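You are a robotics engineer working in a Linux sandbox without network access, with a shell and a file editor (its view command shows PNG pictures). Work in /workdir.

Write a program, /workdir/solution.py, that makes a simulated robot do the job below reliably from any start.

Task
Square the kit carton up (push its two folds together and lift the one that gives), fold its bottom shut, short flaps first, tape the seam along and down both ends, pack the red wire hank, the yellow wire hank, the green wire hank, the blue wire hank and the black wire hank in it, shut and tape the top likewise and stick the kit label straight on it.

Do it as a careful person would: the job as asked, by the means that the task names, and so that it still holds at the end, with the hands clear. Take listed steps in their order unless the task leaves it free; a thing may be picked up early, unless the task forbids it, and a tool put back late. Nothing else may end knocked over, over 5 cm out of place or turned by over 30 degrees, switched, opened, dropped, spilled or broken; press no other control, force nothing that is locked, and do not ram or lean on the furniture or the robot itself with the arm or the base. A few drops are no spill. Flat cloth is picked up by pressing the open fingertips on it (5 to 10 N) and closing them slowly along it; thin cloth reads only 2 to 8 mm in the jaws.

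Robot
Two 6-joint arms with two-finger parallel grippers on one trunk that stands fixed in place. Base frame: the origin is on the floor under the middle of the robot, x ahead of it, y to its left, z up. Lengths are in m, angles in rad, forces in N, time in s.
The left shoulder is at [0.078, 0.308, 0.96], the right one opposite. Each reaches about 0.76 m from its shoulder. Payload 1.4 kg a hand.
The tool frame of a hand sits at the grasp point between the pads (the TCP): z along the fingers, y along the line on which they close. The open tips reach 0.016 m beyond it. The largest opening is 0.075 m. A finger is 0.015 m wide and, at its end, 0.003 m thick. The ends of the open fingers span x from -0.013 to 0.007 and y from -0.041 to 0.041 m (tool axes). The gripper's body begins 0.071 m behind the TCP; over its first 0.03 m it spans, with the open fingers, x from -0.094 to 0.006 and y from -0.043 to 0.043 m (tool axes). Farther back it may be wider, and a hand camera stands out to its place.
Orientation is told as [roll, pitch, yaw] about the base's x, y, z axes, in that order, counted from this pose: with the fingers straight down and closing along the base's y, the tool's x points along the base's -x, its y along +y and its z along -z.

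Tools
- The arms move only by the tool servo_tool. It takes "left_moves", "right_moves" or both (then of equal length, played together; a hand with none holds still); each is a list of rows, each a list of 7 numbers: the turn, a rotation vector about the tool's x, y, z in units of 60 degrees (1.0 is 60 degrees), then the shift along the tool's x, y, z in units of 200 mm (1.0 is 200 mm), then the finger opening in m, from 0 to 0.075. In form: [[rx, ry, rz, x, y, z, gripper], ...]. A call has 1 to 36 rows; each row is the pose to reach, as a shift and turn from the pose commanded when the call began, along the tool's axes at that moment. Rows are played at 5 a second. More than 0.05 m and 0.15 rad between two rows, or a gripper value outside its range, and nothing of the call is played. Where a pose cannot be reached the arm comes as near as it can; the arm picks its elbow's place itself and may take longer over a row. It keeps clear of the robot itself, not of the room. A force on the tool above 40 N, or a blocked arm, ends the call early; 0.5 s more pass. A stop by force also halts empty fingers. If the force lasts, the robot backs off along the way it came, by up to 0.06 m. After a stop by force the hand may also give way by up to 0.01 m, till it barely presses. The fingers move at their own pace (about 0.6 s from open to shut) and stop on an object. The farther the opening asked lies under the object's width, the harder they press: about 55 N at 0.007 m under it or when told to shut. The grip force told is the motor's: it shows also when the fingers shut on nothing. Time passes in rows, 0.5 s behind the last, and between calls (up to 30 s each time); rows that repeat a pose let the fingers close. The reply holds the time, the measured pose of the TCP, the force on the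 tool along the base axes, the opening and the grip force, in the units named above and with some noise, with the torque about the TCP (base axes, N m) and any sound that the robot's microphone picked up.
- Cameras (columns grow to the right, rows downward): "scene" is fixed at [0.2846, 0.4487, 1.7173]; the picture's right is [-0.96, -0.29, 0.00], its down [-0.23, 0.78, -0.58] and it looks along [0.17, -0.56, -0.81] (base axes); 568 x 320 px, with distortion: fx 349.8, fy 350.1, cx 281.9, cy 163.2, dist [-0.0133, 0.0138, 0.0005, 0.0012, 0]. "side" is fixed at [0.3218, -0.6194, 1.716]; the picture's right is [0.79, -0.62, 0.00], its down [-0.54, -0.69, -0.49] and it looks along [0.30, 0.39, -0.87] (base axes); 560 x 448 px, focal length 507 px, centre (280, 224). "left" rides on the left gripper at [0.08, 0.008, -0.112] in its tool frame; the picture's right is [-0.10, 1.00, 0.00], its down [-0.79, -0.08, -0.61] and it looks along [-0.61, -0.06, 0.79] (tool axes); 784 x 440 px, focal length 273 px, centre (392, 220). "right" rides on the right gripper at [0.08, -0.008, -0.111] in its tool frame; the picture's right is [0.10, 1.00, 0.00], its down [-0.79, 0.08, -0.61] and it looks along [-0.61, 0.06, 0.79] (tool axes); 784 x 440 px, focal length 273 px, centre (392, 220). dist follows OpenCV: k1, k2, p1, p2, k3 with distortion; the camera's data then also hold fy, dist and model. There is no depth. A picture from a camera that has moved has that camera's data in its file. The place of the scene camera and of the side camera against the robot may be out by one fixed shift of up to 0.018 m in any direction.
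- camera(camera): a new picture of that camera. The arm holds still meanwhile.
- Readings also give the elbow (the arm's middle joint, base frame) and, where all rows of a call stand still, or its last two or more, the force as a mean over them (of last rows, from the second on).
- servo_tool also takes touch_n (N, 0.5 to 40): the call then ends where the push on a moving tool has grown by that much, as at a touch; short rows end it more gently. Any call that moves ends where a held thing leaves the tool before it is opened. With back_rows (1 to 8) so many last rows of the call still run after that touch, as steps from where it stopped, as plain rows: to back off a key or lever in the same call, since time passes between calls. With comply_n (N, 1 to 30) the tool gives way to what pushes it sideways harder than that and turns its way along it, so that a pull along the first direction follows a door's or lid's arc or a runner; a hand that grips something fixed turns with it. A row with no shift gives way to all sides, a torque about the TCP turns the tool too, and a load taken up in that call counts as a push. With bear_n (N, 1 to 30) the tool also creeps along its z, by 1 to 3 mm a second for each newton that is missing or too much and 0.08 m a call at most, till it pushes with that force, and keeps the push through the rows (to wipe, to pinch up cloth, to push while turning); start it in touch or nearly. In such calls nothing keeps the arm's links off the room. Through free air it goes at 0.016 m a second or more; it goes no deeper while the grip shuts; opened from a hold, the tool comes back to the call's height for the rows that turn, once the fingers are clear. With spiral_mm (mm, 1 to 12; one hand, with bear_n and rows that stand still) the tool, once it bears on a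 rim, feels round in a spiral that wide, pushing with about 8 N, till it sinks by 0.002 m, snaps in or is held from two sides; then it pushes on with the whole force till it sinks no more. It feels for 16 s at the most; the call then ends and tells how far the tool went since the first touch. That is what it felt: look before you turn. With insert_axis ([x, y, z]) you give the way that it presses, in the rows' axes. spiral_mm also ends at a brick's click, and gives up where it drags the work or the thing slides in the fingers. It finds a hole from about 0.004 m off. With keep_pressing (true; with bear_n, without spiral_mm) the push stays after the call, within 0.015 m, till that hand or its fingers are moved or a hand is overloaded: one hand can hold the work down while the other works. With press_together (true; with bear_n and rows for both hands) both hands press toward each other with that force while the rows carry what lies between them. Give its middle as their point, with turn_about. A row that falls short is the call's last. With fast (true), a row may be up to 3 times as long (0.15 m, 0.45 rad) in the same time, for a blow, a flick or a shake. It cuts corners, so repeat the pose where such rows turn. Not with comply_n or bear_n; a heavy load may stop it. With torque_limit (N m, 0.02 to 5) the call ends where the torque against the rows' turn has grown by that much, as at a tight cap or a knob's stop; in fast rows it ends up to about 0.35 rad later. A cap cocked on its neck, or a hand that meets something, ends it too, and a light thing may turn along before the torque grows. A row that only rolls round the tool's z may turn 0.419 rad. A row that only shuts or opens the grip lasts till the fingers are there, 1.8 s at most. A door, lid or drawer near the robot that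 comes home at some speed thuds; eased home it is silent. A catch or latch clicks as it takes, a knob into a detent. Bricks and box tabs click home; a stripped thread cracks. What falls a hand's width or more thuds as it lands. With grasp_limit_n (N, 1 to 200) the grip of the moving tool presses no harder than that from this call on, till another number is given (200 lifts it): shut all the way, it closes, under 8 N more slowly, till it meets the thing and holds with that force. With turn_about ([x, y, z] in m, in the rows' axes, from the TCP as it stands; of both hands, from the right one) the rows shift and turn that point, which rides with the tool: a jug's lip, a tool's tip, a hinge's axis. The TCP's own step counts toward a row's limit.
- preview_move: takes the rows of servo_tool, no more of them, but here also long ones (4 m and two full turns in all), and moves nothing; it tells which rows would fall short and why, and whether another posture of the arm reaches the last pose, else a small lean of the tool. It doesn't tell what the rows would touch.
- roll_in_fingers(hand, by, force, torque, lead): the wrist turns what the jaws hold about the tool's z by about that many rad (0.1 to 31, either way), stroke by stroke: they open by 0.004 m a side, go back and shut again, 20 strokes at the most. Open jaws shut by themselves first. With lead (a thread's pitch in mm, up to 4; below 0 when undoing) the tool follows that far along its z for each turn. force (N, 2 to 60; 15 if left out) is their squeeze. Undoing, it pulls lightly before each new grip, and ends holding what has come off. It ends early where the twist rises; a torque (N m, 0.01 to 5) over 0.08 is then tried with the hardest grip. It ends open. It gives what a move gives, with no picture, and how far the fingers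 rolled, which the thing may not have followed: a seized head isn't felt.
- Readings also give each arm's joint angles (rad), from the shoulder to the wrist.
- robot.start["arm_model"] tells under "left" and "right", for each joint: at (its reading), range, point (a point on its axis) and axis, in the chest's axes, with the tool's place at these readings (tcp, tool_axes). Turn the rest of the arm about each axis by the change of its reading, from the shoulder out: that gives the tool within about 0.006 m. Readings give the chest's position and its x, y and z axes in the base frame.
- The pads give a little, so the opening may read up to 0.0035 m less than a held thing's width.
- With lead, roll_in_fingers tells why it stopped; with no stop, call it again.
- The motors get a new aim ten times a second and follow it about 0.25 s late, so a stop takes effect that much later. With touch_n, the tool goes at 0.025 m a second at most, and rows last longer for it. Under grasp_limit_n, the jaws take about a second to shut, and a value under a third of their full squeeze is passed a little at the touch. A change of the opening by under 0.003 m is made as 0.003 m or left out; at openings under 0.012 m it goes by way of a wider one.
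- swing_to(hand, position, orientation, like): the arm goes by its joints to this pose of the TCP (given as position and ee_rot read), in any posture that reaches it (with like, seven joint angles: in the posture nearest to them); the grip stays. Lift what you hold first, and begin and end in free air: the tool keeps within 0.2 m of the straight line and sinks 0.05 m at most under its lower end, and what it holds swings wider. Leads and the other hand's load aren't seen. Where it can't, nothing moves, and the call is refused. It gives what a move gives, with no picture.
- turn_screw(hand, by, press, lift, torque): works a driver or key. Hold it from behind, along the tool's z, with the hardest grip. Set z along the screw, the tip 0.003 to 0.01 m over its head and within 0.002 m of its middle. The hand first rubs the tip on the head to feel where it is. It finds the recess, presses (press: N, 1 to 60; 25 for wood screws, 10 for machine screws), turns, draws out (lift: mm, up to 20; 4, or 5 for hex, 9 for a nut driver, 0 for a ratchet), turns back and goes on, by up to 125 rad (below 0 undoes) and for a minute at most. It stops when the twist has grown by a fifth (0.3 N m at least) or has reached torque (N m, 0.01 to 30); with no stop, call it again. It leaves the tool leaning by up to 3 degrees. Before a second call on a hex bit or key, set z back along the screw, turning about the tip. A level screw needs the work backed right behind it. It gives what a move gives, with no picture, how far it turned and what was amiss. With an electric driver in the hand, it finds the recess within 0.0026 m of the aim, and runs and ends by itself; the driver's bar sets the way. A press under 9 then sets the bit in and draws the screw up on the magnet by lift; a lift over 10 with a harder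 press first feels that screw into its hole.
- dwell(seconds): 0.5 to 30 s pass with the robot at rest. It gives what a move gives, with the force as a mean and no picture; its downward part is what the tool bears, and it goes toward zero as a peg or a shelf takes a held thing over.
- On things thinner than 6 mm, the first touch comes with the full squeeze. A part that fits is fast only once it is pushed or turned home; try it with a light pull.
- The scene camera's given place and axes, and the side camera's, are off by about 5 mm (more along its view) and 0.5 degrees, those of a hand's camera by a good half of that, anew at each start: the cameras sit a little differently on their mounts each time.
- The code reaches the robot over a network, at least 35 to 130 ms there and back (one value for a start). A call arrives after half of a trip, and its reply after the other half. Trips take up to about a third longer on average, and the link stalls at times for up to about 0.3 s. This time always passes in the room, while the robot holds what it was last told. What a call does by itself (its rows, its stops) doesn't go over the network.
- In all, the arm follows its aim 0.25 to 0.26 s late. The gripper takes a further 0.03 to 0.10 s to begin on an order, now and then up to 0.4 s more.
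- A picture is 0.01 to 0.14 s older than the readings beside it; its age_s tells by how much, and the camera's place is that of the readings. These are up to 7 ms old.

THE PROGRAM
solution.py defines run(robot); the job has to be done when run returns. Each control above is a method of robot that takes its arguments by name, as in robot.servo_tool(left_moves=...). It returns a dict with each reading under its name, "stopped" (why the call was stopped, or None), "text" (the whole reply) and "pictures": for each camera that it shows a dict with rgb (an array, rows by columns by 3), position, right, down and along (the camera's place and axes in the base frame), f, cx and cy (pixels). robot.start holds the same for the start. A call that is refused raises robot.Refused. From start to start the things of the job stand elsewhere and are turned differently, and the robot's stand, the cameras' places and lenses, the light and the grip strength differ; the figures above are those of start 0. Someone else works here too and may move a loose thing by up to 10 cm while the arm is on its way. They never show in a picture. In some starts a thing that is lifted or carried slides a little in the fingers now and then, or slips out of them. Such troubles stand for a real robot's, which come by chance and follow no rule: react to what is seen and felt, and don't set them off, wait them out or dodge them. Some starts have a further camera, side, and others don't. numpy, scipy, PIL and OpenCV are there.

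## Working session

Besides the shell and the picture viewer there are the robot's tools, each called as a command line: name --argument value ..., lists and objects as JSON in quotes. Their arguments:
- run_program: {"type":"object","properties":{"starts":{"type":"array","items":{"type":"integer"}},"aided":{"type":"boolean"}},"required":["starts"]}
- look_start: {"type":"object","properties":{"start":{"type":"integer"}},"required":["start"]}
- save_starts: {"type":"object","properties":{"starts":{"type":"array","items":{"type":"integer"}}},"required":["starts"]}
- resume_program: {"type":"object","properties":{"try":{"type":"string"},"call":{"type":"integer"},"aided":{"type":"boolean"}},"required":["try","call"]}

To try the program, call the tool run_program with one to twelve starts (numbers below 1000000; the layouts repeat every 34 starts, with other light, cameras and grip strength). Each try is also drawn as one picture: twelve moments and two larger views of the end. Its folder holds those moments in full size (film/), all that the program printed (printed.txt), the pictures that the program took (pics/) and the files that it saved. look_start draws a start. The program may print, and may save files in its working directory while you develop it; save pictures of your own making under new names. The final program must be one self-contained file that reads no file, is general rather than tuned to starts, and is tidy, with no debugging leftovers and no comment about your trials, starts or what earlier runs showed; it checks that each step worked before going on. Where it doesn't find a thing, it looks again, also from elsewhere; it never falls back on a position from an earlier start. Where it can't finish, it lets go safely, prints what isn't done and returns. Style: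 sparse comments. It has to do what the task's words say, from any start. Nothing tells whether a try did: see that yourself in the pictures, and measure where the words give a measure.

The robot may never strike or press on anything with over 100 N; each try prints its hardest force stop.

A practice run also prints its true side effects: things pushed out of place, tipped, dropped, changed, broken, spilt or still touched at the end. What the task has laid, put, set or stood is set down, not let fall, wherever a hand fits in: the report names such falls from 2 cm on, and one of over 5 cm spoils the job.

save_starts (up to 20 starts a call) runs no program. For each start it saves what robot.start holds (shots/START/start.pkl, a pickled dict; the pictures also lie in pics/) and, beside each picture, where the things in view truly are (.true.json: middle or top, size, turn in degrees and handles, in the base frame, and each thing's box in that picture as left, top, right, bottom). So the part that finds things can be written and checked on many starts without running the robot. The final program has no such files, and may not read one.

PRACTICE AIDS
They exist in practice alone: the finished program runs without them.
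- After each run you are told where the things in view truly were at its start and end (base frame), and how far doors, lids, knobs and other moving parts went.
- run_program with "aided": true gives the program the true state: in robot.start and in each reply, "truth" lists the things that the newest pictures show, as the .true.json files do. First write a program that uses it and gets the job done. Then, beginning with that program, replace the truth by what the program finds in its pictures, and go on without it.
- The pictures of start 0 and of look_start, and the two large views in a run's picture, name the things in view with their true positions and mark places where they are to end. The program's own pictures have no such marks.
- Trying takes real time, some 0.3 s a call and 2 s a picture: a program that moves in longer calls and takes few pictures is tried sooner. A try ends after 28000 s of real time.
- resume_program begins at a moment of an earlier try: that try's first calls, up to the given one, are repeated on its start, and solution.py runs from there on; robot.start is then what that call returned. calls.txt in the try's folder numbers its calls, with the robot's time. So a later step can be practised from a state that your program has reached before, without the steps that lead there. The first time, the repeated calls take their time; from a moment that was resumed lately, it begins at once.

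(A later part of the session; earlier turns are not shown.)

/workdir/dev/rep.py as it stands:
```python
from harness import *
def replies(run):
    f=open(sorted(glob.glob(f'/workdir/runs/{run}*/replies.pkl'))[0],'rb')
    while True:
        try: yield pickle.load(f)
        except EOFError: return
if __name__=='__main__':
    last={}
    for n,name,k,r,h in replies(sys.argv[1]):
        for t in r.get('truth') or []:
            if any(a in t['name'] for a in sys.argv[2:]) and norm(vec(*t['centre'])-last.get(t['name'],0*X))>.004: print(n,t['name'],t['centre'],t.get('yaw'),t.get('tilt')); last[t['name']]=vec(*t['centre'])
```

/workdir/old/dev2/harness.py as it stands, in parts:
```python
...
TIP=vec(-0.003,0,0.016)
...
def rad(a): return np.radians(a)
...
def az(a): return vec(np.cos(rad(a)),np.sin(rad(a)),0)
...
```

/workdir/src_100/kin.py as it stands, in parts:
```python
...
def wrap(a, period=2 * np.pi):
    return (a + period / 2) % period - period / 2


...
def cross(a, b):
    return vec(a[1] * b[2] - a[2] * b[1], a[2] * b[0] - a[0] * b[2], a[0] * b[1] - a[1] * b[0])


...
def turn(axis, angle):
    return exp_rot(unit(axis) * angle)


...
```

```bash
cd /workdir; python dev/sum.py 103_start105 | tail -20; grep -n "STOP" runs/103_start105/log.txt | cut -c1-300; tail -50 runs/103_start105/log.txt | cut -c1-260
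```

```text
103_start105: {survey .717} G193 [.   .04] L177 [.08 .02] [1x s989 m0]@18 clear_hanks@56 square_up [5x s156 m1]@109 stand_up [3x s125 m6]@130 fold_short [2x s140 m5]@149 fold_long [4x s118 m7]@185 seal G49 [.   .17] {cover 1.0} [1x s157 m3]@240 tip_over [2x s127 m11]@256 set_upright REACH#267:set_upright:876(the arm can't take that pose from this p) [2x s131 m11]@273 pack REACH#291:put_in:903(the arm can't take that pose from this p) REACH#311:put_in:903(the arm can't take that pose from this p) REACH#375:put_in:903(the arm can't take that pose from this p) [5x s127 m11]@379 fold_short [2x s146 m6]@397 fold_long [4x s78 m7]@433 seal G42 [.03 .2 ] STOP#473:put_gun_back:687 {cover 1.0} [1x s175 m2]@484 stick_label L56 [.06 .02] {right (-1, -15) 35.0} L56 [.07 .05] L0 [.99 .06] L1 [.95 .01] L7 [.34 .28] STOP#540:lay_label:1012 {kin.Failed: the right hand cannot reach [ .065 -.452 1.184] [-2.65 -.12 2.09 2.85 -.7 1.91]} [4x s152 m7] t 816 

601:#473 t731.6 put_gun_back:687  R[0.571 -0.652 0.913] F[1. -0. 1.] o0.0 e[11 -7 27][-2 -4 0] STOP stopped in row 24 (right hand): the held thing left the tool; the commanded pose is now the measured one {'heard': 'thud', 'stopped in row 24 (right hand)': 'the held thing left the tool; the commande
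686:#540 t816.9 lay_label:1012  R[0.065 -0.451 1.185] F[-16. -11. -10.] o0.0208 e[-358 -254 243][50 -78 -43] STOP stopped in row 4 (right hand): the force on the tool passed its limit at 774 N (the readings are from after the stop); the commanded pose is now the measured one {'heard': 'rip, rip, thu
#509 t783.0 lay_label:1005  R[0.447 -0.196 0.953] F[4. 6. -2.] o0.0003 e[-1 -2 -4][0 0 0]
#510 cam left
#511 cam right
#512 cam scene
#513 cam side
Carton upright [ 0.471 -0.159] [ 7. 92. 90. 83. 90. 92.] 156 [0.07 0.04]
#514 t785.3 lay_label:1007  R[0.448 -0.193 0.914] F[0. -2. 4.] o0.0003 e[0 0 -3][0 0 0]
#515 t788.5 lay_label:1009  R[0.429 -0.197 0.862] F[-0. -1. 6.] o0.0003 e[0 -2 1][0 0 0]  | C[0.463, -0.088, 0.787] yaw8.0 tilt90
#516 t791.2 lay_label:1010  R[0.447 -0.192 0.862] F[-9. -4. -0.] o0.0162 e[2 1 0][0 0 0]
#517 t794.6 lay_label:1012  R[0.425 -0.196 0.941] F[1. -1. -4.] o0.0162 e[1 0 -1][0 0 0]
#518 t798.9 fly:116  L[0.367 0.008 1.023] F[-6. 5. -4.] o0.0 e[0 -1 -2][0 0 -1] R[0.33 -0.253 1.025] F[4. 3. 5.] o0.0003 e[0 0 0][0 0 0]
#519 cam left
#520 cam right
#521 cam scene
#522 cam side
Carton upright [ 0.469 -0.16 ] [ 8. 93. 90. 86. 90. 93.] 177 [0.01 0.02]
#523 cam left
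#524 cam right
#525 cam scene
#526 cam side
Label  [ 0.58  -0.192] [13.] 0 [0.99 0.06]
#527 t802.3 fly:116  L[0.492 0.106 1.033] F[-12. 5. -8.] o0.0 e[2 4 -4][1 0 0] R[0.318 -0.242 1.058] F[1. -2. -5.] o0.0003 e[0 1 1][0 0 0]
#528 cam left
#529 cam right
#530 cam scene
#531 cam side
Label  [ 0.621 -0.028] [31.] 1 [0.95 0.01]
Label  [ 0.824 -0.131] [159.] 7 [0.34 0.28]
#532 t806.9 lay_label:1005  R[0.446 -0.193 0.953] F[-0. -1. 4.] o0.0003 e[0 0 -3][0 1 0]
#533 cam left
#534 cam right
#535 cam scene
#536 cam side
Carton upright [ 0.469 -0.16 ] [ 8. 92. 90. 84. 90. 93.] 161 [0.05 0.03]
#537 t809.2 lay_label:1007  R[0.447 -0.195 0.915] F[-0. 2. 4.] o0.0003 e[0 0 -2][0 0 0]
#538 t812.5 lay_label:1009  R[0.428 -0.197 0.862] F[0. -1. 3.] o0.0003 e[0 0 1][0 0 0]
#539 t815.1 lay_label:1010  R[0.446 -0.193 0.862] F[-9. -4. 0.] o0.0162 e[2 1 1][0 -1 0]
#540 t816.9 lay_label:1012  R[0.065 -0.451 1.185] F[-16. -11. -10.] o0.0208 e[-358 -254 243][50 -78 -43] STOP stopped in row 4 (right hand): the force on the tool passed its limit at 774 N (the readings are from after the stop); the commanded pose is now the m
rc/job.py", line 122, in overlook
    self.fly({h: self.gaze(h, at_height(p, TABLE + 0.08) + 0.07 * h.sign * Y, distance) for h in self.hands})
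    ~~~~~~~~^^^^^^^^^^^^^^^^^^^^^^^^^^^^^^^^^^^^^^^^^^^^^^^^^^^^^^^^^^^^^^^^^^^^^^^^^^^^^^^^^^^^^^^^^^^^^^^^^
  File "/workdir/src/job.py", line 116, in fly
    self.rig.travel({h: [(at_height(h.p, max(h.p[2], height)), None, None), goal] for h, goal in goals.items()})
    ~~~~~~~~~~~~~~~^^^^^^^^^^^^^^^^^^^^^^^^^^^^^^^^^^^^^^^^^^^^^^^^^^^^^^^^^^^^^^^^^^^^^^^^^^^^^^^^^^^^^^^^^^^^^
  File "/workdir/src/motion.py", line 157, in travel
    done = self.move(dense, step=0.045, swing=0.14, **options)
  File "/workdir/src/motion.py", line 131, in move
    raise Failed(f'the {h.side} hand cannot reach {poses[h][worst][0].round(3)} {v[worst][0].round(2)}')
kin.Failed: the right hand cannot reach [ 0.065 -0.452  1.184] [-2.65 -0.12  2.09  2.85 -0.7   1.91]
```

View /workdir/runs/103_start105/film.png

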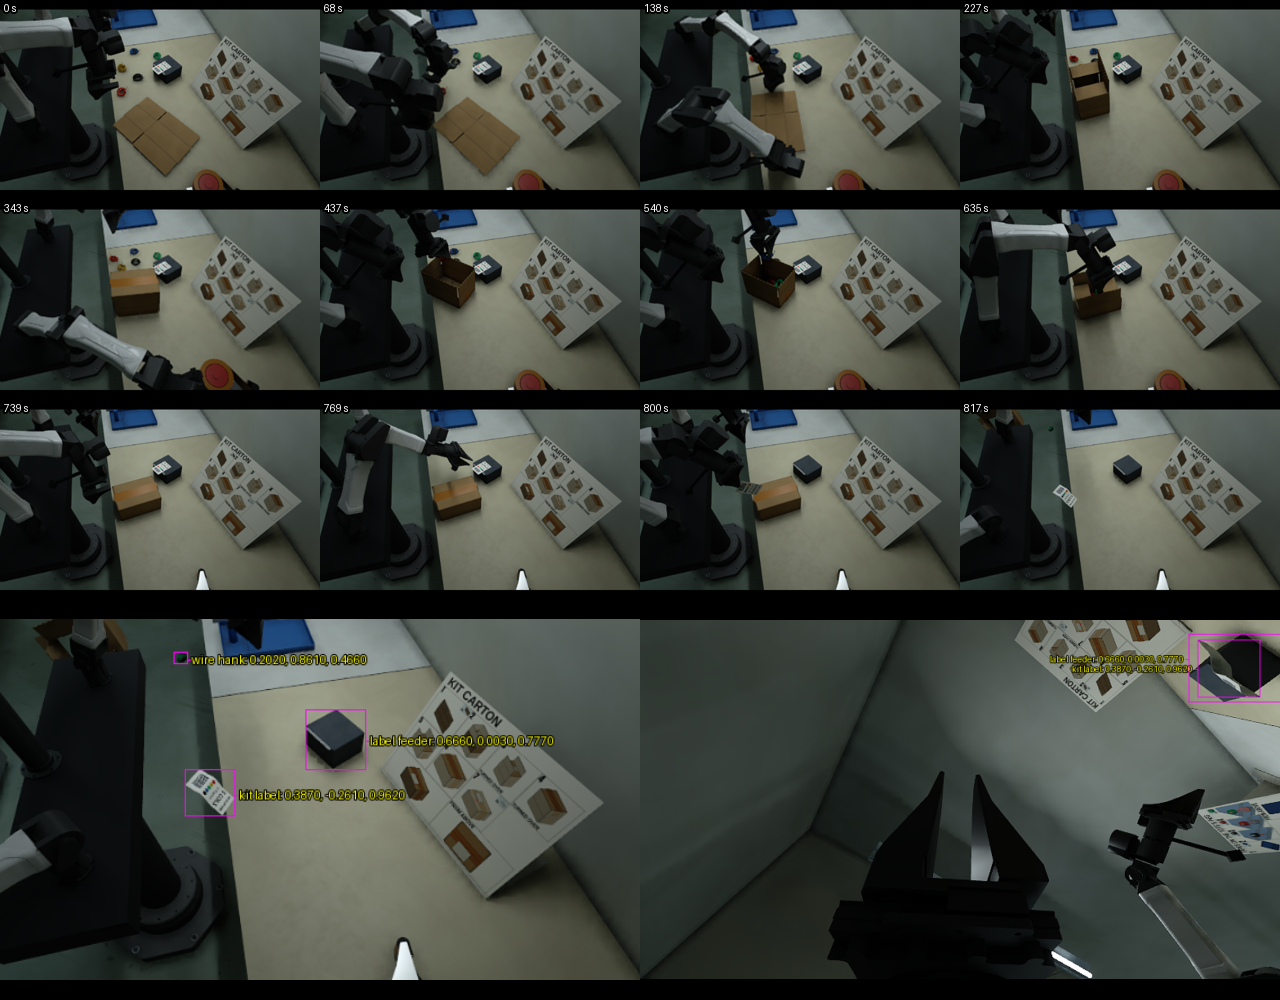

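```bash
cd /workdir/dev; cat t88.py; python t88.py 103_start105; python t88.py 103_start104; grep -n "^#540" ../runs/103_start105/log.txt | cut -c250-700;  sed -n 590,606p ../runs/103_start105/log.txt | cut -c1-250; sed -n 620,655p ../runs/103_start105/log.txt | cut -c1-200
```

```text
from rep import *
for run in sorted(sum((glob.glob(f'/workdir/runs/{r}*') for r in sys.argv[1:]),[])):
    run=run.split('/')[-1]
    L=[l for l in open(f'/workdir/runs/{run}/log.txt')]
    log={int(l.split()[0][1:]):l.split()[2] for l in L if l.startswith('#') and len(l.split())>2}
    hold=[l.strip() for l in L if l.startswith(('left (','right ('))]
    o=''; box=None; lab0=None
    for n,name,k,r,H in replies(run):
        tr=r.get('truth') or []; g=[t for t in tr if t['name']=='kit label']; box=([t for t in tr if t['name']=='kit carton'] or [box])[0]
        w=log.get(n,'')
        if not g or not w.startswith(('lay_label','take_label')): continue
        h=H[hold[-1].split()[0]]; t=g[0]; c=vec(*t['centre']); tp=h['pos']+h['rot']@TIP
        if w.startswith('take_label'):
            lab0=(h['rot'].T@(c-tp)*1000).round(); continue
        if lab0 is not None: o+=f' || grip{lab0}'; lab0=None; cnt=0
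        cnt+=1
        if cnt>=3: o+=f' [z{(c[2]-.835)*1000:.0f} t{t["tilt"]} tip{(tp[2]-.835)*1000:.0f}]'
    if o: print(run[1:].replace('_start','.'),hold[-1],o)
03.105 right (-1, -15) 35.0  || grip[-4.  3. 37.] [z11 t3 tip16] [z8 t10 tip11] [z49 t78 tip90] [z81 t45 tip107] [z43 t44 tip69] [z10 t2 tip16] [z11 t0 tip11] [z109 t41 tip351]
03.104 right (1, 0) 15.0  || grip[-5. -4. 42.] [z10 t1 tip16] [z11 t0 tip12] [z0 t0 tip90]
se is now the measured one {'heard': 'rip, rip, thud, thud, thud, thud', 'stopped in row 4 (right hand)': 'the force on the tool passed its limit at 774 N (the readings are from after the stop); the commanded pose is now the measured one'}  | C[-0.088, 0.711, 0.702] yaw16.0 tilt29
#466 t712.5 hold_down:604  L[0.428 -0.145 0.843] F[-4. 6. 11.] o0.0 e[-1 0 -3][0 0 0]
#467 t715.0 roll:715  R[0.216 -0.164 0.973] F[-1. -8. -0.] o0.0219 e[2 0 -4][-1 1 -1] {'heard': 'rip'}
roller [-0.113  0.002 -0.035]
#468 t716.4 roll:715  R[0.216 -0.165 0.954] F[-6. 1. 2.] o0.0219 e[2 0 -5][-1 0 -1] {'heard': 'rip'}  | C[0.457, -0.088, 0.787] yaw8.0 tilt90
roller [-0.112  0.    -0.052]
#469 t717.8 roll:715  R[0.216 -0.167 0.934] F[-6. -0. 3.] o0.0219 e[1 -2 -4][-1 0 -1] {'heard': 'snap, rip'}
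roller [-0.112 -0.002 -0.073]
#470 t720.0 roll:715  R[0.254 -0.176 0.963] F[-10. 6. -8.] o0.0219 e[3 -1 1][0 -2 0] {'heard': 'snap'}  | C[0.465, -0.088, 0.787] yaw8.0 tilt90
roller [-0.104 -0.009 -0.064]
#471 t722.6 tape_near_half:762  R[0.253 -0.166 1.074] F[-5. 1. -9.] o0.0219 e[0 -1 3][0 0 0]
#472 t725.7 let_go_of_lid:626  L[0.377 0.026 0.974] F[-2. -1. -6.] o0.0 e[0 -1 3][0 0 0]
#473 t731.6 put_gun_back:687  R[0.571 -0.652 0.913] F[1. -0. 1.] o0.0 e[11 -7 27][-2 -4 0] STOP stopped in row 24 (right hand): the held thing left the tool; the commanded pose is now the measured one {'heard': 'thud', 'stopped in row 24 (right hand)
#474 t732.4 put_gun_back:687 swing_to R[0.571 -0.652 0.914] F[-4. 4. -2.] o0.0 e[0 0 0][0 0 0]
#475 t733.6 put_gun_back:696  R[0.553 -0.64 0.876] F[8. -6. -2.] o0.0599 e[-7 4 -10][1 1 0]
#476 t738.1 fly:116  L[0.343 0.015 1.058] F[-1. 1. -5.] o0.0 e[-1 1 1][0 0 0] R[0.291 -0.211 0.934] F[8. 1. 2.] o0.0751 e[0 -2 -2][0 0 0]
#477 t738.9 fly:116 swing_to L[0.343 0.015 1.058] F[1. -2. 3.] o0.0 e[0 1 1][0 0 0]
#478 cam left
#486 cam left
#487 cam right
#488 cam scene
#489 cam side
Label  [ 0.629 -0.012] [26.] 56 [0.06 0.02]
#490 cam left
#491 cam right
#492 cam scene
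#493 cam side
Carton upright [ 0.47 -0.16] [ 8. 92. 90. 86. 90. 92.] 152 [0.   0.01]
grip [26, 47, 35]
right (-1, -15) 35.0
#494 t761.2 fly:116  L[0.446 0.272 1.035] F[10. -2. 6.] o0.0 e[2 5 -1][1 0 1]
#495 t765.4 fly:116  R[0.559 -0.033 0.955] F[-8. -7. -0.] o0.0259 e[-2 3 -7][0 1 0]
#496 t767.0 take_label:984  R[0.559 -0.036 0.885] F[0. 2. 4.] o0.0259 e[-3 0 -6][-1 0 0]
#497 t768.0 take_label:985  R[0.562 -0.038 0.888] F[-0. 1. -5.] o0.0259 e[1 -2 -3][0 0 0]
#498 t769.0 take_label:985  R[0.561 -0.036 0.891] F[1. 0. -7.] o0.0259 e[0 1 0][0 0 0]
#499 cam left
#500 cam right
#501 cam scene
#502 cam side
Label  [ 0.631 -0.014] [23.] 56 [0.07 0.05]
label moved [ 0.002 -0.002 -0.039]
#503 t771.5 take_label:994  R[0.558 -0.041 0.833] F[-5. -6. 4.] o0.0259 e[-5 -3 -9][-1 1 0]
#504 t772.5 take_label:995  R[0.564 -0.034 0.844] F[0. -0. -5.] o0.0259 e[1 3 2][0 -1 0]
#505 t773.5 take_label:995  R[0.564 -0.038 0.841] F[6. 6. -4.] o0.0259 e[1 0 0][0 0 0]
#506 t775.1 take_label:996  R[0.586 -0.032 0.82 ] F[-10. -6. 4.] o0.0259 e[-2 1 -4][0 1 0]
#507 t776.8 take_label:997  R[0.592 -0.026 0.834] F[-7. -3. 5.] o0.0003 e[5 8 10][-1 -2 1]
#508 t780.8 take_label:998  R[0.587 -0.034 0.935] F[0. -2. -6.] o0.0003 e[0 0 1][0 0 0]
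#509 t783.0 lay_label:1005  R[0.447 -0.196 0.953] F[4. 6. -2.] o0.0003 e[-1 -2 -4][0 0 0]
#510 cam left
#511 cam right
#512 cam scene
#513 cam side
Carton upright [ 0.471 -0.159] [ 7. 92. 90. 83. 90. 92.] 156 [0.07 0.04]
#514 t785.3 lay_label:1007  R[0.448 -0.193 0.914] F[0. -2. 4.] o0.0003 e[0 0 -3][0 0 0]
```

```bash
cd /workdir/dev; cat t85.py; python t85.py 103_start105:511 103_start105:520 103_start105:529 103_start105:534 103_start105:510 103_start105:519
```

```text
from vis import *
import sys
ims=[]
for a in sys.argv[1:]:
    run,n=a.split(':'); n=int(n)
    f=glob.glob(f'/workdir/runs/{run}/c{n:03d}_*.jpg')[0]
    im=cv2.imread(f); im=cv2.resize(im,(588,330)) ; cv2.putText(im,a,(3,14),0,.5,(0,255,255),1); ims.append(im)
grid(ims,3)
```

View /workdir/out/a.png

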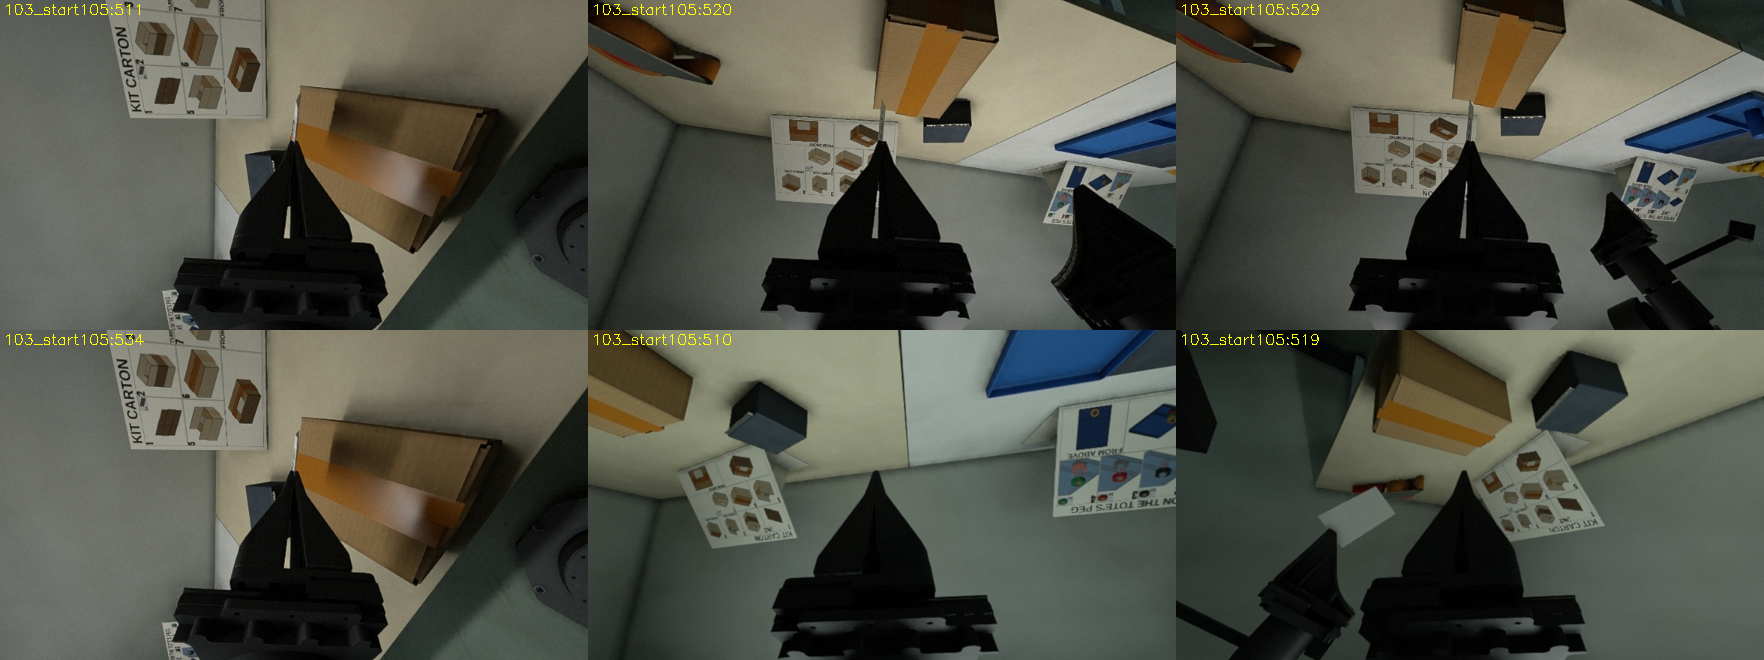

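```bash
cd /workdir/dev; python t88.py 103_ 100_ 099_ 098_ 2>&1 | cut -c1-220
```

```text
98.71 right (-1, -30) 35.0  || grip[-18.   5.  28.] [z13 t7 tip17] [z13 t0 tip12] [z0 t0 tip89]
98.72 right (-1, 0) 35.0  || grip[-1.  1. 39.] [z11 t1 tip16] [z13 t4 tip12] [z0 t0 tip91]
98.74 right (-1, 0) 35.0  || grip[ 5. 66. 97.] [z-20 t1 tip16] [z-20 t1 tip13] [z-20 t1 tip90] || grip[ 3.  2. 37.] [z11 t0 tip17] [z12 t0 tip14] [z0 t0 tip92]
98.75 right (1, 0) 15.0  || grip[-2. -4. 36.] [z12 t2 tip16] [z12 t0 tip12] [z0 t0 tip89]
98.76 right (-1, 15) 15.0  || grip[ 9.  7. 38.] [z12 t3 tip19] [z11 t0 tip12] [z0 t0 tip89]
98.77 left (1, -30) 15.0  || grip[12. -4. 29.] [z41 t45 tip67] [z42 t46 tip68] [z10 t1 tip15] [z14 t12 tip11] [z0 t0 tip91]
98.78 right (-1, 0) 15.0  || grip[ 5.  6. 27.] [z48 t46 tip69] [z12 t3 tip14] [z13 t17 tip12] [z0 t0 tip90]
99.68 right (1, 0) 55.0  || grip[  1. -30. 114.] [z-23 t12 tip69] [z-23 t12 tip16] [z-23 t12 tip10] [z-23 t12 tip90] || grip[  5. -18. 106.] [z-9 t49 tip66] [z-9 t49 tip70] [z-9 t49 tip15] [z-9 t49 tip16] [z-9 t49 tip82]
99.70 left (1, -30) 15.0  || grip[13. -4. 28.] [z37 t45 tip67] [z40 t45 tip70] [z10 t1 tip17] [z9 t0 tip11] [z0 t0 tip89]
99.73 right (-1, 0) 15.0  || grip[-1.  4. 38.] [z12 t3 tip18] [z14 t12 tip11] [z0 t0 tip90]
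99.80 left (1, -15) 15.0  || grip[-2. -3. 37.] [z39 t45 tip66] [z45 t45 tip74] [z11 t2 tip17] [z11 t0 tip12] [z0 t0 tip93]
99.82 right (1, -15) 15.0  || grip[11. -6. 32.] [z49 t45 tip72] [z13 t7 tip16] [z14 t1 tip12] [z0 t1 tip89]
99.84 right (-1, 0) 35.0  || grip[-0.  4. 37.] [z12 t3 tip17] [z13 t0 tip14] [z0 t0 tip91]
99.85 left (1, -30) 15.0  || grip[ 9. -2. 35.] [z39 t46 tip69] [z12 t3 tip18] [z7 t3 tip12] [z2 t3 tip88]
99.86 right (1, 0) 35.0  || grip[ 2. -3. 34.] [z46 t45 tip70] [z12 t3 tip16] [z9 t0 tip13] [z0 t0 tip89]
00.88 right (1, 15) 15.0  || grip[-13.  -5.  38.] [z44 t46 tip69] [z42 t47 tip69] [z12 t3 tip17] [z14 t0 tip12] [z0 t0 tip89]
00.89 left (1, 0) 25.0  || grip[-1. -2. 36.] [z40 t45 tip68] [z11 t2 tip17] [z11 t0 tip10] [z0 t0 tip90]
00.90 right (1, 0) 15.0  || grip[-4. -3. 38.] [z12 t3 tip18] [z12 t0 tip12] [z0 t0 tip92]
00.91 right (-1, 0) 15.0  || grip[-7. 95. 66.] [z-20 t0 tip15] [z-20 t0 tip12] [z-20 t0 tip91] || grip[-0.  4. 36.] [z14 t10 tip18] [z21 t31 tip13] [z65 t78 tip92] [z92 t45 tip110] [z52 t45 tip71] [z15 t13 tip14] [z19 t2
00.92 right (-1, 0) 35.0  || grip[ 3.  3. 40.] [z12 t4 tip19] [z12 t0 tip14] [z0 t0 tip92]
00.93 left (1, -15) 15.0  || grip[ 3. -3. 38.] [z42 t45 tip69] [z42 t46 tip70] [z11 t1 tip15] [z15 t13 tip9] [z0 t0 tip95]
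00.95 right (-1, -15) 15.0  || grip[-7.  6. 35.] [z12 t3 tip17] [z13 t0 tip11] [z0 t0 tip89]
00.96 right (-1, 0) 15.0  || grip[-5.  5. 42.] [z43 t45 tip70] [z12 t3 tip18] [z11 t0 tip11] [z0 t0 tip91]
00.97 right (1, 0) 15.0  || grip[-0. -5. 33.] [z13 t7 tip17] [z14 t0 tip13] [z0 t0 tip90]
00.98 right (-1, 0) 15.0  || grip[-0.  4. 36.] [z12 t3 tip18] [z12 t0 tip12] [z0 t0 tip91]
03.101 right (-1, 30) 15.0  || grip[16.  6. 30.] [z12 t4 tip17] [z12 t0 tip13] [z0 t0 tip89]
03.102 right (-1, -15) 35.0  || grip[ 1.  3. 35.] [z12 t3 tip15] [z13 t1 tip11] [z1 t1 tip89]
03.103 right (1, 0) 15.0  || grip[ 1. -6. 33.] [z14 t3 tip15] [z13 t0 tip10] [z0 t0 tip87]
03.104 right (1, 0) 15.0  || grip[-5. -4. 42.] [z10 t1 tip16] [z11 t0 tip12] [z0 t0 tip90]
03.105 right (-1, -15) 35.0  || grip[-4.  3. 37.] [z11 t3 tip16] [z8 t10 tip11] [z49 t78 tip90] [z81 t45 tip107] [z43 t44 tip69] [z10 t2 tip16] [z11 t0 tip11] [z109 t41 tip351]
03.106 right (-1, 0) 35.0  || grip[ 1.  3. 36.] [z10 t0 tip13] [z14 t17 tip9] [z0 t0 tip88]
03.107 right (-1, 0) 15.0  || grip[-4.  3. 39.] [z10 t2 tip17] [z11 t0 tip11] [z0 t0 tip89]
03.108 right (-1, 0) 35.0  || grip[ 3.  2. 36.] [z10 t2 tip15] [z13 t1 tip10] [z0 t0 tip89]
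03.91 right (-1, 0) 15.0  || grip[ 2.  3. 35.] [z12 t2 tip13] [z20 t28 tip12] [z0 t0 tip90]
03.94 right (-1, 0) 15.0  || grip[ 1.  6. 36.] [z42 t46 tip69] [z11 t0 tip18] [z11 t0 tip13] [z0 t0 tip89]
03.99 right (-1, 0) 15.0  || grip[-1.  5. 35.] [z11 t0 tip14] [z13 t0 tip11] [z0 t0 tip87]
```

```bash
cd /workdir/dev; cat > t95.py <<'E'
from rep import *
for run in sorted(sum((glob.glob(f'/workdir/runs/{r}*') for r in sys.argv[1:]),[])):
    run=run.split('/')[-1]
    L=[l for l in open(f'/workdir/runs/{run}/log.txt')]
    log={int(l.split()[0][1:]):l.split()[2] for l in L if l.startswith('#') and len(l.split())>2}
    hold=[l.strip() for l in L if l.startswith(('left (','right ('))]
    o=''; box=None; cnt=0
    for n,name,k,r,H in replies(run):
        tr=r.get('truth') or []; g=[t for t in tr if t['name']=='kit label']; box=([t for t in tr if t['name']=='kit carton'] or [box])[0]
        w=log.get(n,'')
        if not g or not w.startswith('lay_label'): continue
        h=H[hold[-1].split()[0]]; t=g[0]
        a=rad(box['yaw']); c=vec(*box['centre'])-.0715*cross(Z,az(a)); c[2]=.835; a=wrap(a,np.pi); A=turn(Z,a)
        p=(vec(*t['centre'])-c)@A*1000; tp=(h['pos']+h['rot']@TIP-c)@A*1000
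        if tp[2]<25 or cnt: o+=f" [{p.round().astype(int)} t{t['tilt']} y{np.degrees(wrap(rad(t['yaw']+90)-a,np.pi)):.0f} tip{tp.round().astype(int)}{r.get('heard','')}]"
        cnt=tp[2]<25
    if o: print(run[1:].replace('_start','.'),hold[-1],re.sub(r'\[ +','[',re.sub(' +',' ',o)))
E
sed -i '1a import re' t95.py; python t95.py 103_ 100_start91; python - <<'E'
from rep import *
for n,name,k,r,H in replies('103_start105'):
    if n in (509,515,516,517,539): print(n,[t for t in r['truth'] if t['name']=='kit label'])
E
```

```text
00.91 right (-1, 0) 15.0  [[114 216 -20] t0 y-10 tip[-42 -33 15]] [[114 216 -20] t0 y-10 tip[-30 -32 12]] [[114 216 -20] t0 y-10 tip[-51 -34 91]] [[-3 -35 14] t10 y0 tip[-41 -33 18]] [[2 -35 21] t31 y0 tip[-25 -35 13]] [[1 -44 65] t78 y-1 tip[-4 -35 92]] [[-7 -45 15] t13 y-10 tip[-41 -40 14]] [[-8 -50 19] t21 y-16 tip[-37 -43 13]] [[-17 -48 0] t0 y-17 tip[-58 -44 91]]
03.101 right (-1, 30) 15.0  [[-1 -32 12] t4 y1 tip[-38 -32 17]] [[1 -31 12] t0 y1 tip[-29 -34 13]] [[-5 -31 0] t0 y1 tip[-53 -33 89]]
03.102 right (-1, -15) 35.0  [[-2 -42 12] t3 y-4 tip[-35 -33 15]] [[1 -43 13] t1 y-4 tip[-25 -36 11]] [[-6 -42 1] t1 y-4 tip[-48 -39 89]]
03.103 right (1, 0) 15.0  [[0 -32 14] t3 y1 tip[-34 -32 15]] [[2 -31 13] t0 y1 tip[-25 -33 10]] [[-5 -32 0] t0 y1 tip[-49 -34 87]]
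03.104 right (1, 0) 15.0  [[2 -34 10] t1 y1 tip[-37 -30 16]] [[4 -34 11] t0 y1 tip[-27 -30 12]] [[-1 -34 0] t0 y1 tip[-50 -30 90]]
03.105 right (-1, -15) 35.0  [[-2 -40 11] t3 y-4 tip[-37 -33 16]] [[6 -33 8] t10 y-1 tip[-27 -30 11]] [[-52 -32 49] t78 y-1 tip[-50 -31 90]] [[1 -34 10] t2 y2 tip[-35 -33 16]] [[2 -35 11] t0 y2 tip[-26 -32 11]] [[127 -955 109] t41 y-40 tip[-158 -1094 351]rip, rip, thud, thud, thud, thud]
03.106 right (-1, 0) 35.0  [[3 -40 10] t0 y-1 tip[-34 -37 13]] [[4 -39 14] t17 y0 tip[-27 -37 9]] [[0 -40 0] t0 y0 tip[-51 -38 88]]
03.107 right (-1, 0) 15.0  [[-1 -30 10] t2 y0 tip[-40 -32 17]] [[0 -30 11] t0 y0 tip[-32 -31 11]] [[-5 -29 0] t0 y0 tip[-56 -32 89]]
03.108 right (-1, 0) 35.0  [[2 -36 10] t2 y0 tip[-35 -34 15]] [[5 -35 13] t1 y0 tip[-23 -32 10]] [[-3 -35 0] t0 y0 tip[-47 -33 89]]
03.91 right (-1, 0) 15.0  [[-4 -40 12] t2 y-1 tip[-42 -35 13]] [[3 -40 20] t28 y-1 tip[-25 -37 12]] [[-5 -40 0] t0 y-1 tip[-50 -37 90]]
03.94 right (-1, 0) 15.0  [[2 -34 11] t0 y-1 tip[-34 -32 18]] [[2 -35 11] t0 y-1 tip[-29 -34 13]] [[-2 -34 0] t0 y-1 tip[-52 -35 89]]
03.99 right (-1, 0) 15.0  [[-2 -38 11] t0 y0 tip[-40 -36 14]] [[3 -38 13] t0 y1 tip[-27 -38 11]] [[-4 -37 0] t0 y1 tip[-51 -38 87]]
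509 [{'name': 'kit label', 'centre': [0.484, -0.196, 0.916], 'size': [0.056, 0.09, 0.0], 'yaw': -85.0, 'tilt': 44, 'foot_top_z': [0.884, 0.948]}]
515 [{'name': 'kit label', 'centre': [0.477, -0.199, 0.846], 'size': [0.056, 0.09, 0.0], 'yaw': -86.0, 'tilt': 3, 'foot_top_z': [0.835, 0.858]}]
516 [{'name': 'kit label', 'centre': [0.484, -0.191, 0.843], 'size': [0.056, 0.09, 0.0], 'yaw': -83.0, 'tilt': 10, 'foot_top_z': [0.835, 0.852]}]
517 [{'name': 'kit label', 'centre': [0.426, -0.198, 0.884], 'size': [0.056, 0.09, 0.0], 'yaw': -83.0, 'tilt': 78, 'foot_top_z': [0.839, 0.929]}]
539 [{'name': 'kit label', 'centre': [0.478, -0.193, 0.846], 'size': [0.056, 0.09, 0.0], 'yaw': -81.0, 'tilt': 0, 'foot_top_z': [0.835, 0.858]}]
```

```bash
cd /workdir; python dev/sum.py 103_ | cut -c1-900; grep -n "plan\|CHECKPOINT\|STOP" runs/103_start100/log.txt | cut -c1-200
```

```text
103_start100: {survey .742} G143 [.   .05] L194 [.09 .03] [1x s800 m1]@18 clear_hanks@69 square_up STOP#91:slide_flat:345 STOP#107:slide_flat:345 {kin.Failed: the carton does not open} [50x s157 m6] t 441 

103_start101: {survey .704} G185 [.   .05] L202 [.08 .06] [1x s1053 m0]@18 clear_hanks@18 square_up [3x s135 m4]@61 stand_up [3x s157 m13]@82 fold_short [2x s168 m6]@102 fold_long [4x s134 m9]@137 seal G53 [.02 .16] {cover 1.0} [1x s206 m4]@190 tip_over [2x s128 m10]@205 set_upright [2x s181 m11]@222 pack [5x s133 m10]@334 fold_short [2x s135 m5]@354 fold_long [4x s143 m18]@390 seal G47 [.01 .14] {cover 1.0} [1x s208 m2]@442 stick_label L57 [.09 .04] {right (-1, 30) 15.0} L59 [.18 .08] L75 [.07 .  ] L83 [.07 .  ] {skew 1.24} [4x s136 m12]@495@496 t 781 

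103_start102: {survey .83} G120 [.   .01] L138 [.08 .02] [1x s692 m5]@18 clear_hanks@92 square_up STOP#135:squeeze_open:397 [5x s134 m8]@149 stand_up [3x s147 m11]@170 fold_short [2x s126 m8]@190 fold_long [4x s113 m10]@226 seal G38 [.   .21] {cover 1.0} [1x s147 m9]@281 tip_over [2x s111 m6]@296 set_upright [2x s77 m14]@312 pack [5x s71 m13]@423 fold_short [2x s96 m12]@443 fold_long [4x s100 m14]@478 seal G40 [.05 .21] G36 [.03 .23] {cover 1.0} [1x s119 m9]@540 stick_label L35 [.07 .28] {right (-1, -15) 35.0} L50 [.08 .02] L63 [.06 .12] L63 [.06 .09] {skew 4.716} [4x s104 m18]@594@595 t 862 

103_start103: {survey .707} G283 [.   .05] L139 [.07 .04] [1x s1084 m0]@18 clear_hanks@18 square_up [5x s182 m2]@73 stand_up [3x s184 m11]@94 fold_short [2x s156 m6]@113 fold_long [4x s92 m24]@149 seal G51 [.03 .14] {cover 1.0} [1x s188 m8]@201 tip_over [2x s139 m11]@217 set_upright [2x s148 m10]@234 pack REACH#250:put_in:903(the arm can't take that pose from this p) [5x s146 m6]@333 fold_short [2x s168 m9]@352 fold_long [4x s100 m21]@388 seal G47 [.03 .18] {cover 1.0} [1x s213 m2]@441 stick_label L58 [.07 .03] {right (1, 0) 15.0} L40 [.09 .06] L88 [.08 .  ] L93 [.07 .  ] {skew .921} [4x s117 m13]@494@495 t 729 

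103_start104: {survey .811} G233 [.   .06] L120 [.09 .02] [1x s762 m4]@18 clear_hanks@33 square_up STOP#66:squeeze_open:397 [3x s150 m8]@81 stand_up [3x s128 m11]@103 fold_short [2x s149 m3]@122 fold_long REACH#133:carry_box:532(the arm can't take that pose from this p) [4x s106 m13]@159 seal G54 [.   .08] {cover 1.0} [1x s187 m2]@210 tip_over [2x s127 m5]@225 set_upright [2x s134 m12]@241 pack [5x s135 m7]@338 fold_short [2x s145 m8]@357 fold_long [4x s106 m23]@394 seal G57 [.05 .18] {cover 1.0} [1x s190 m1]@446 stick_label L43 [.07 .01] {right (1, 0) 15.0} L67 [.07 .01] L75 [.07 .  ] L70 [.07 .  ] {skew .854} [4x s125 m12]@498@499 t 739 

103_start105: {survey .717} G193 [.   .04] L177 [.08 .02] [1x s989 m0]@18 clear_hanks@56 square_up [5x s156 m1]@109 stand_up [3x s125 m6]@130 fold_short [2x s140 m5]@149 fold_long [4x s118 m7]@185 seal G49 [.   .17] {cover 1.0} [1x s157 m3]@240 tip_over [2x s127 m11]@256 set_upright REACH#267:set_upright:876(the arm can't take that pose from this p) [2x s131 m11]@273 pack REACH#291:put_in:903(the arm can't take that pose from this p) REACH#311:put_in:903(the arm can't take that pose from this p) REACH#375:put_in:903(the arm can't take that pose from this p) [5x s127 m11]@379 fold_short [2x s146 m6]@397 fold_long [4x s78 m7]@433 seal G42 [.03 .2 ] STOP#473:put_gun_back:687 {cover 1.0} [1x s175 m2]@484 stick_label L56 [.06 .02] {right (-1, -15) 35.0} L56 [.07 .05] L0 [.99 .06] L1 [.95 .01] L7 [.34 .28] STOP#540:lay_label:1012 {kin.Failed: the right hand cannot reach [ .065 -.452 1.184] [-2

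103_start106: {survey .767} G133 [.01 .03] L125 [.09 .05] [1x s710 m2]@18 clear_hanks@52 square_up STOP#95:squeeze_open:397 [5x s126 m4]@111 stand_up [3x s115 m4]@133 fold_short [2x s122 m5]@152 fold_long [4x s106 m23]@189 seal G47 [.03 .21] {cover 1.0} [1x s149 m2]@244 tip_over [2x s99 m8]@259 set_upright [2x s149 m10]@275 pack [5x s123 m12]@372 fold_short [2x s134 m12]@392 fold_long [4x s97 m27]@428 seal G47 [.05 .22] {cover 1.0} [1x s150 m3]@481 stick_label L47 [.07 .02] {right (-1, 0) 35.0} L47 [.09 .02] L44 [.1  .02] L50 [.09 .02] {skew .336} [4x s129 m13]@535@536 t 802 

103_start107: {survey .738} G186 [.   .04] L175 [.07 .02] [1x s1049 m0]@18 clear_hanks@59 square_up [7x s166 m7]@129 stand_up [3x s137 m12]@150 fold_short [2x s147 m4]@170 fold_long [4x s99 m10]@206 seal G40 [.04 .22] {cover 1.0} [1x s185 m4]@258 tip_over [2x s142 m12]@273 set_upright [2x s154 m13]@290 pack !#307:put_in:903 REACH#327:put_in:903(the arm can't take that pose from this p) [5x s128 m8]@394 fold_short [2x s150 m5]@414 fold_long [4x s77 m17]@451 seal G39 [.02 .18] {cover 1.0} [1x s169 m2]@504 stick_label L54 [.06 .01] {right (-1, 0) 15.0} L41 [.14 .04] L80 [.08 .  ] L83 [.08 .  ] {skew .209} [4x s149 m15]@557@558 t 819 

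103_start108: {survey .757} G142 [.   .07] L185 [.07 .02] [1x s965 m0]@18 clear_hanks@37 square_up STOP#65:squeeze_open:397 [3x s200 m3]@81 stand_up [3x s150 m7]@103 fold_short [2x s151 m2]@123 fold_long [4x s142 m4]@159 seal G44 [.   .15] {cover 1.0} [1x s193 m2]@214 tip_over [2x s152 m6]@229 set_upright [2x s161 m10]@245 pack [5x s129 m6]@354 fold_short [2x s165 m9]@374 fold_long [4x s121 m5]@410 seal G53 [.03 .16] {cover 1.0} [1x s225 m0]@464 stick_label L65 [.07 .02] {right (-1, 0) 35.0} L76 [.08 .05] L88 [.08 .  ] L93 [.08 .  ] {skew .969} [4x s176 m13]@518@519 t 784 

103_start91: {survey .787} G166 [.   .02] L151 [.08 .03] [1x s885 m0]@18 clear_hanks@82 square_up STOP#110:squeeze_open:397 [3x s165 m3]@126 stand_up [3x s149 m10]@149 fold_short [2x s128 m6]@170 fold_long [4x s109 m13]@206 seal G36 [.01 .16] G41 [.01 .12] {cover 1.0} [2x s82 m17]@295 tip_over [2x s113 m6]@311 set_upright [2x s96 m5]@327 pack [5x s91 m11]@435 fold_short [2x s85 m8]@455 fold_long [4x s90 m24]@492 seal G35 [.02 .16] {cover 1.0} [1x s135 m4]@546 stick_label L37 [.05 .02] {right (-1, 0) 15.0} L40 [.17 .04] L52 [.09 .02] L60 [.09 .03] {skew 1.13} [4x s131 m14]@599@600 t 895 

103_start94: {survey .679} G152 [.   .06] L248 [.08 .03] [1x s1052 m0]@18 clear_hanks@54 square_up [5x s183 m1]@109 stand_up [3x s128 m9]@130 fold_short [2x s196 m5]@150 fold_long [4x s155 m14]@184 seal G62 [.01 .16] {cover 1.0} [1x s206 m4]@237 tip_over [2x s175 m11]@251 set_upright [2x s165 m10]@268 pack REACH#306:put_in:903(the arm can't take that pose from this p) [5x s150 m6]@373 fold_short [2x s166 m6]@393 fold_long [4x s110 m28]@427 seal G55 [.02 .17] REACH#463:roll:715(the arm would meet the robot's body) {cover 1.0} [1x s158 m5]@483 stick_label L65 [.07 .02] {right (-1, 0) 15.0} L50 [.24 .05] L80 [.08 .  ] L86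 [.08 .  ] {skew .5} [4x s155 m13]@536@537 t 790 

103_start99: {survey .831} G186 [.   .02] L181 [.07 .04] [1x s1010 m1]@18 clear_hanks@34 square_up [3x s187 m1]@79 stand_up [3x s137 m8]@100 fold_short [2x s156 m5]@118 fold_long [4x s119 m14]@155 seal G43 [.01 .13] {cover 1.0} [1x s176 m5]@206 tip_over [2x s141 m10]@221 set_upright [2x s129 m14]@238 pack [5x s116 m13]@359 fold_short [2x s106 m12]@379 fold_long [4x s101 m22]@414 seal G39 [.02 .16] {cover 1.0} [1x s167 m4]@467 stick_label L51 [.05 .05] {right (-1, 0) 15.0} L42 [.21 .06] L61 [.08 .  ] L54 [.09 .02] {skew .566} [4x s122 m14]@520@521 t 790 

24:CHECKPOINT 18
27:CHECKPOINT 18
28:== plan
29:plan [ 0.4  -0.2   0.74] [ 0.4  -0.13  0.74] [ 0.39 -0.1   0.74] [ 0.51 -0.24  0.74]
30:CHECKPOINT 18
92:CHECKPOINT 69
118:#91 t131.6 slide_flat:345  L[0.399 -0.128 0.773] F[-5. 6. 2.] o0.0 e[34 -32 14][-4 -2 0] R[0.376 -0.318 0.767] F[0. 0. 4.] o0.0 e[-40 -39 9][-3 -1 -7] STOP stopped in row 5 (right hand): the force
136:#107 t145.4 slide_flat:345  L[0.387 -0.114 0.771] F[-6. 6. 1.] o0.0 e[20 -21 13][-4 -3 1] R[0.384 -0.319 0.766] F[-1. 1. 9.] o0.0 e[-27 -42 7][-7 3 -7] STOP stopped in row 8 (right hand): the forc
```

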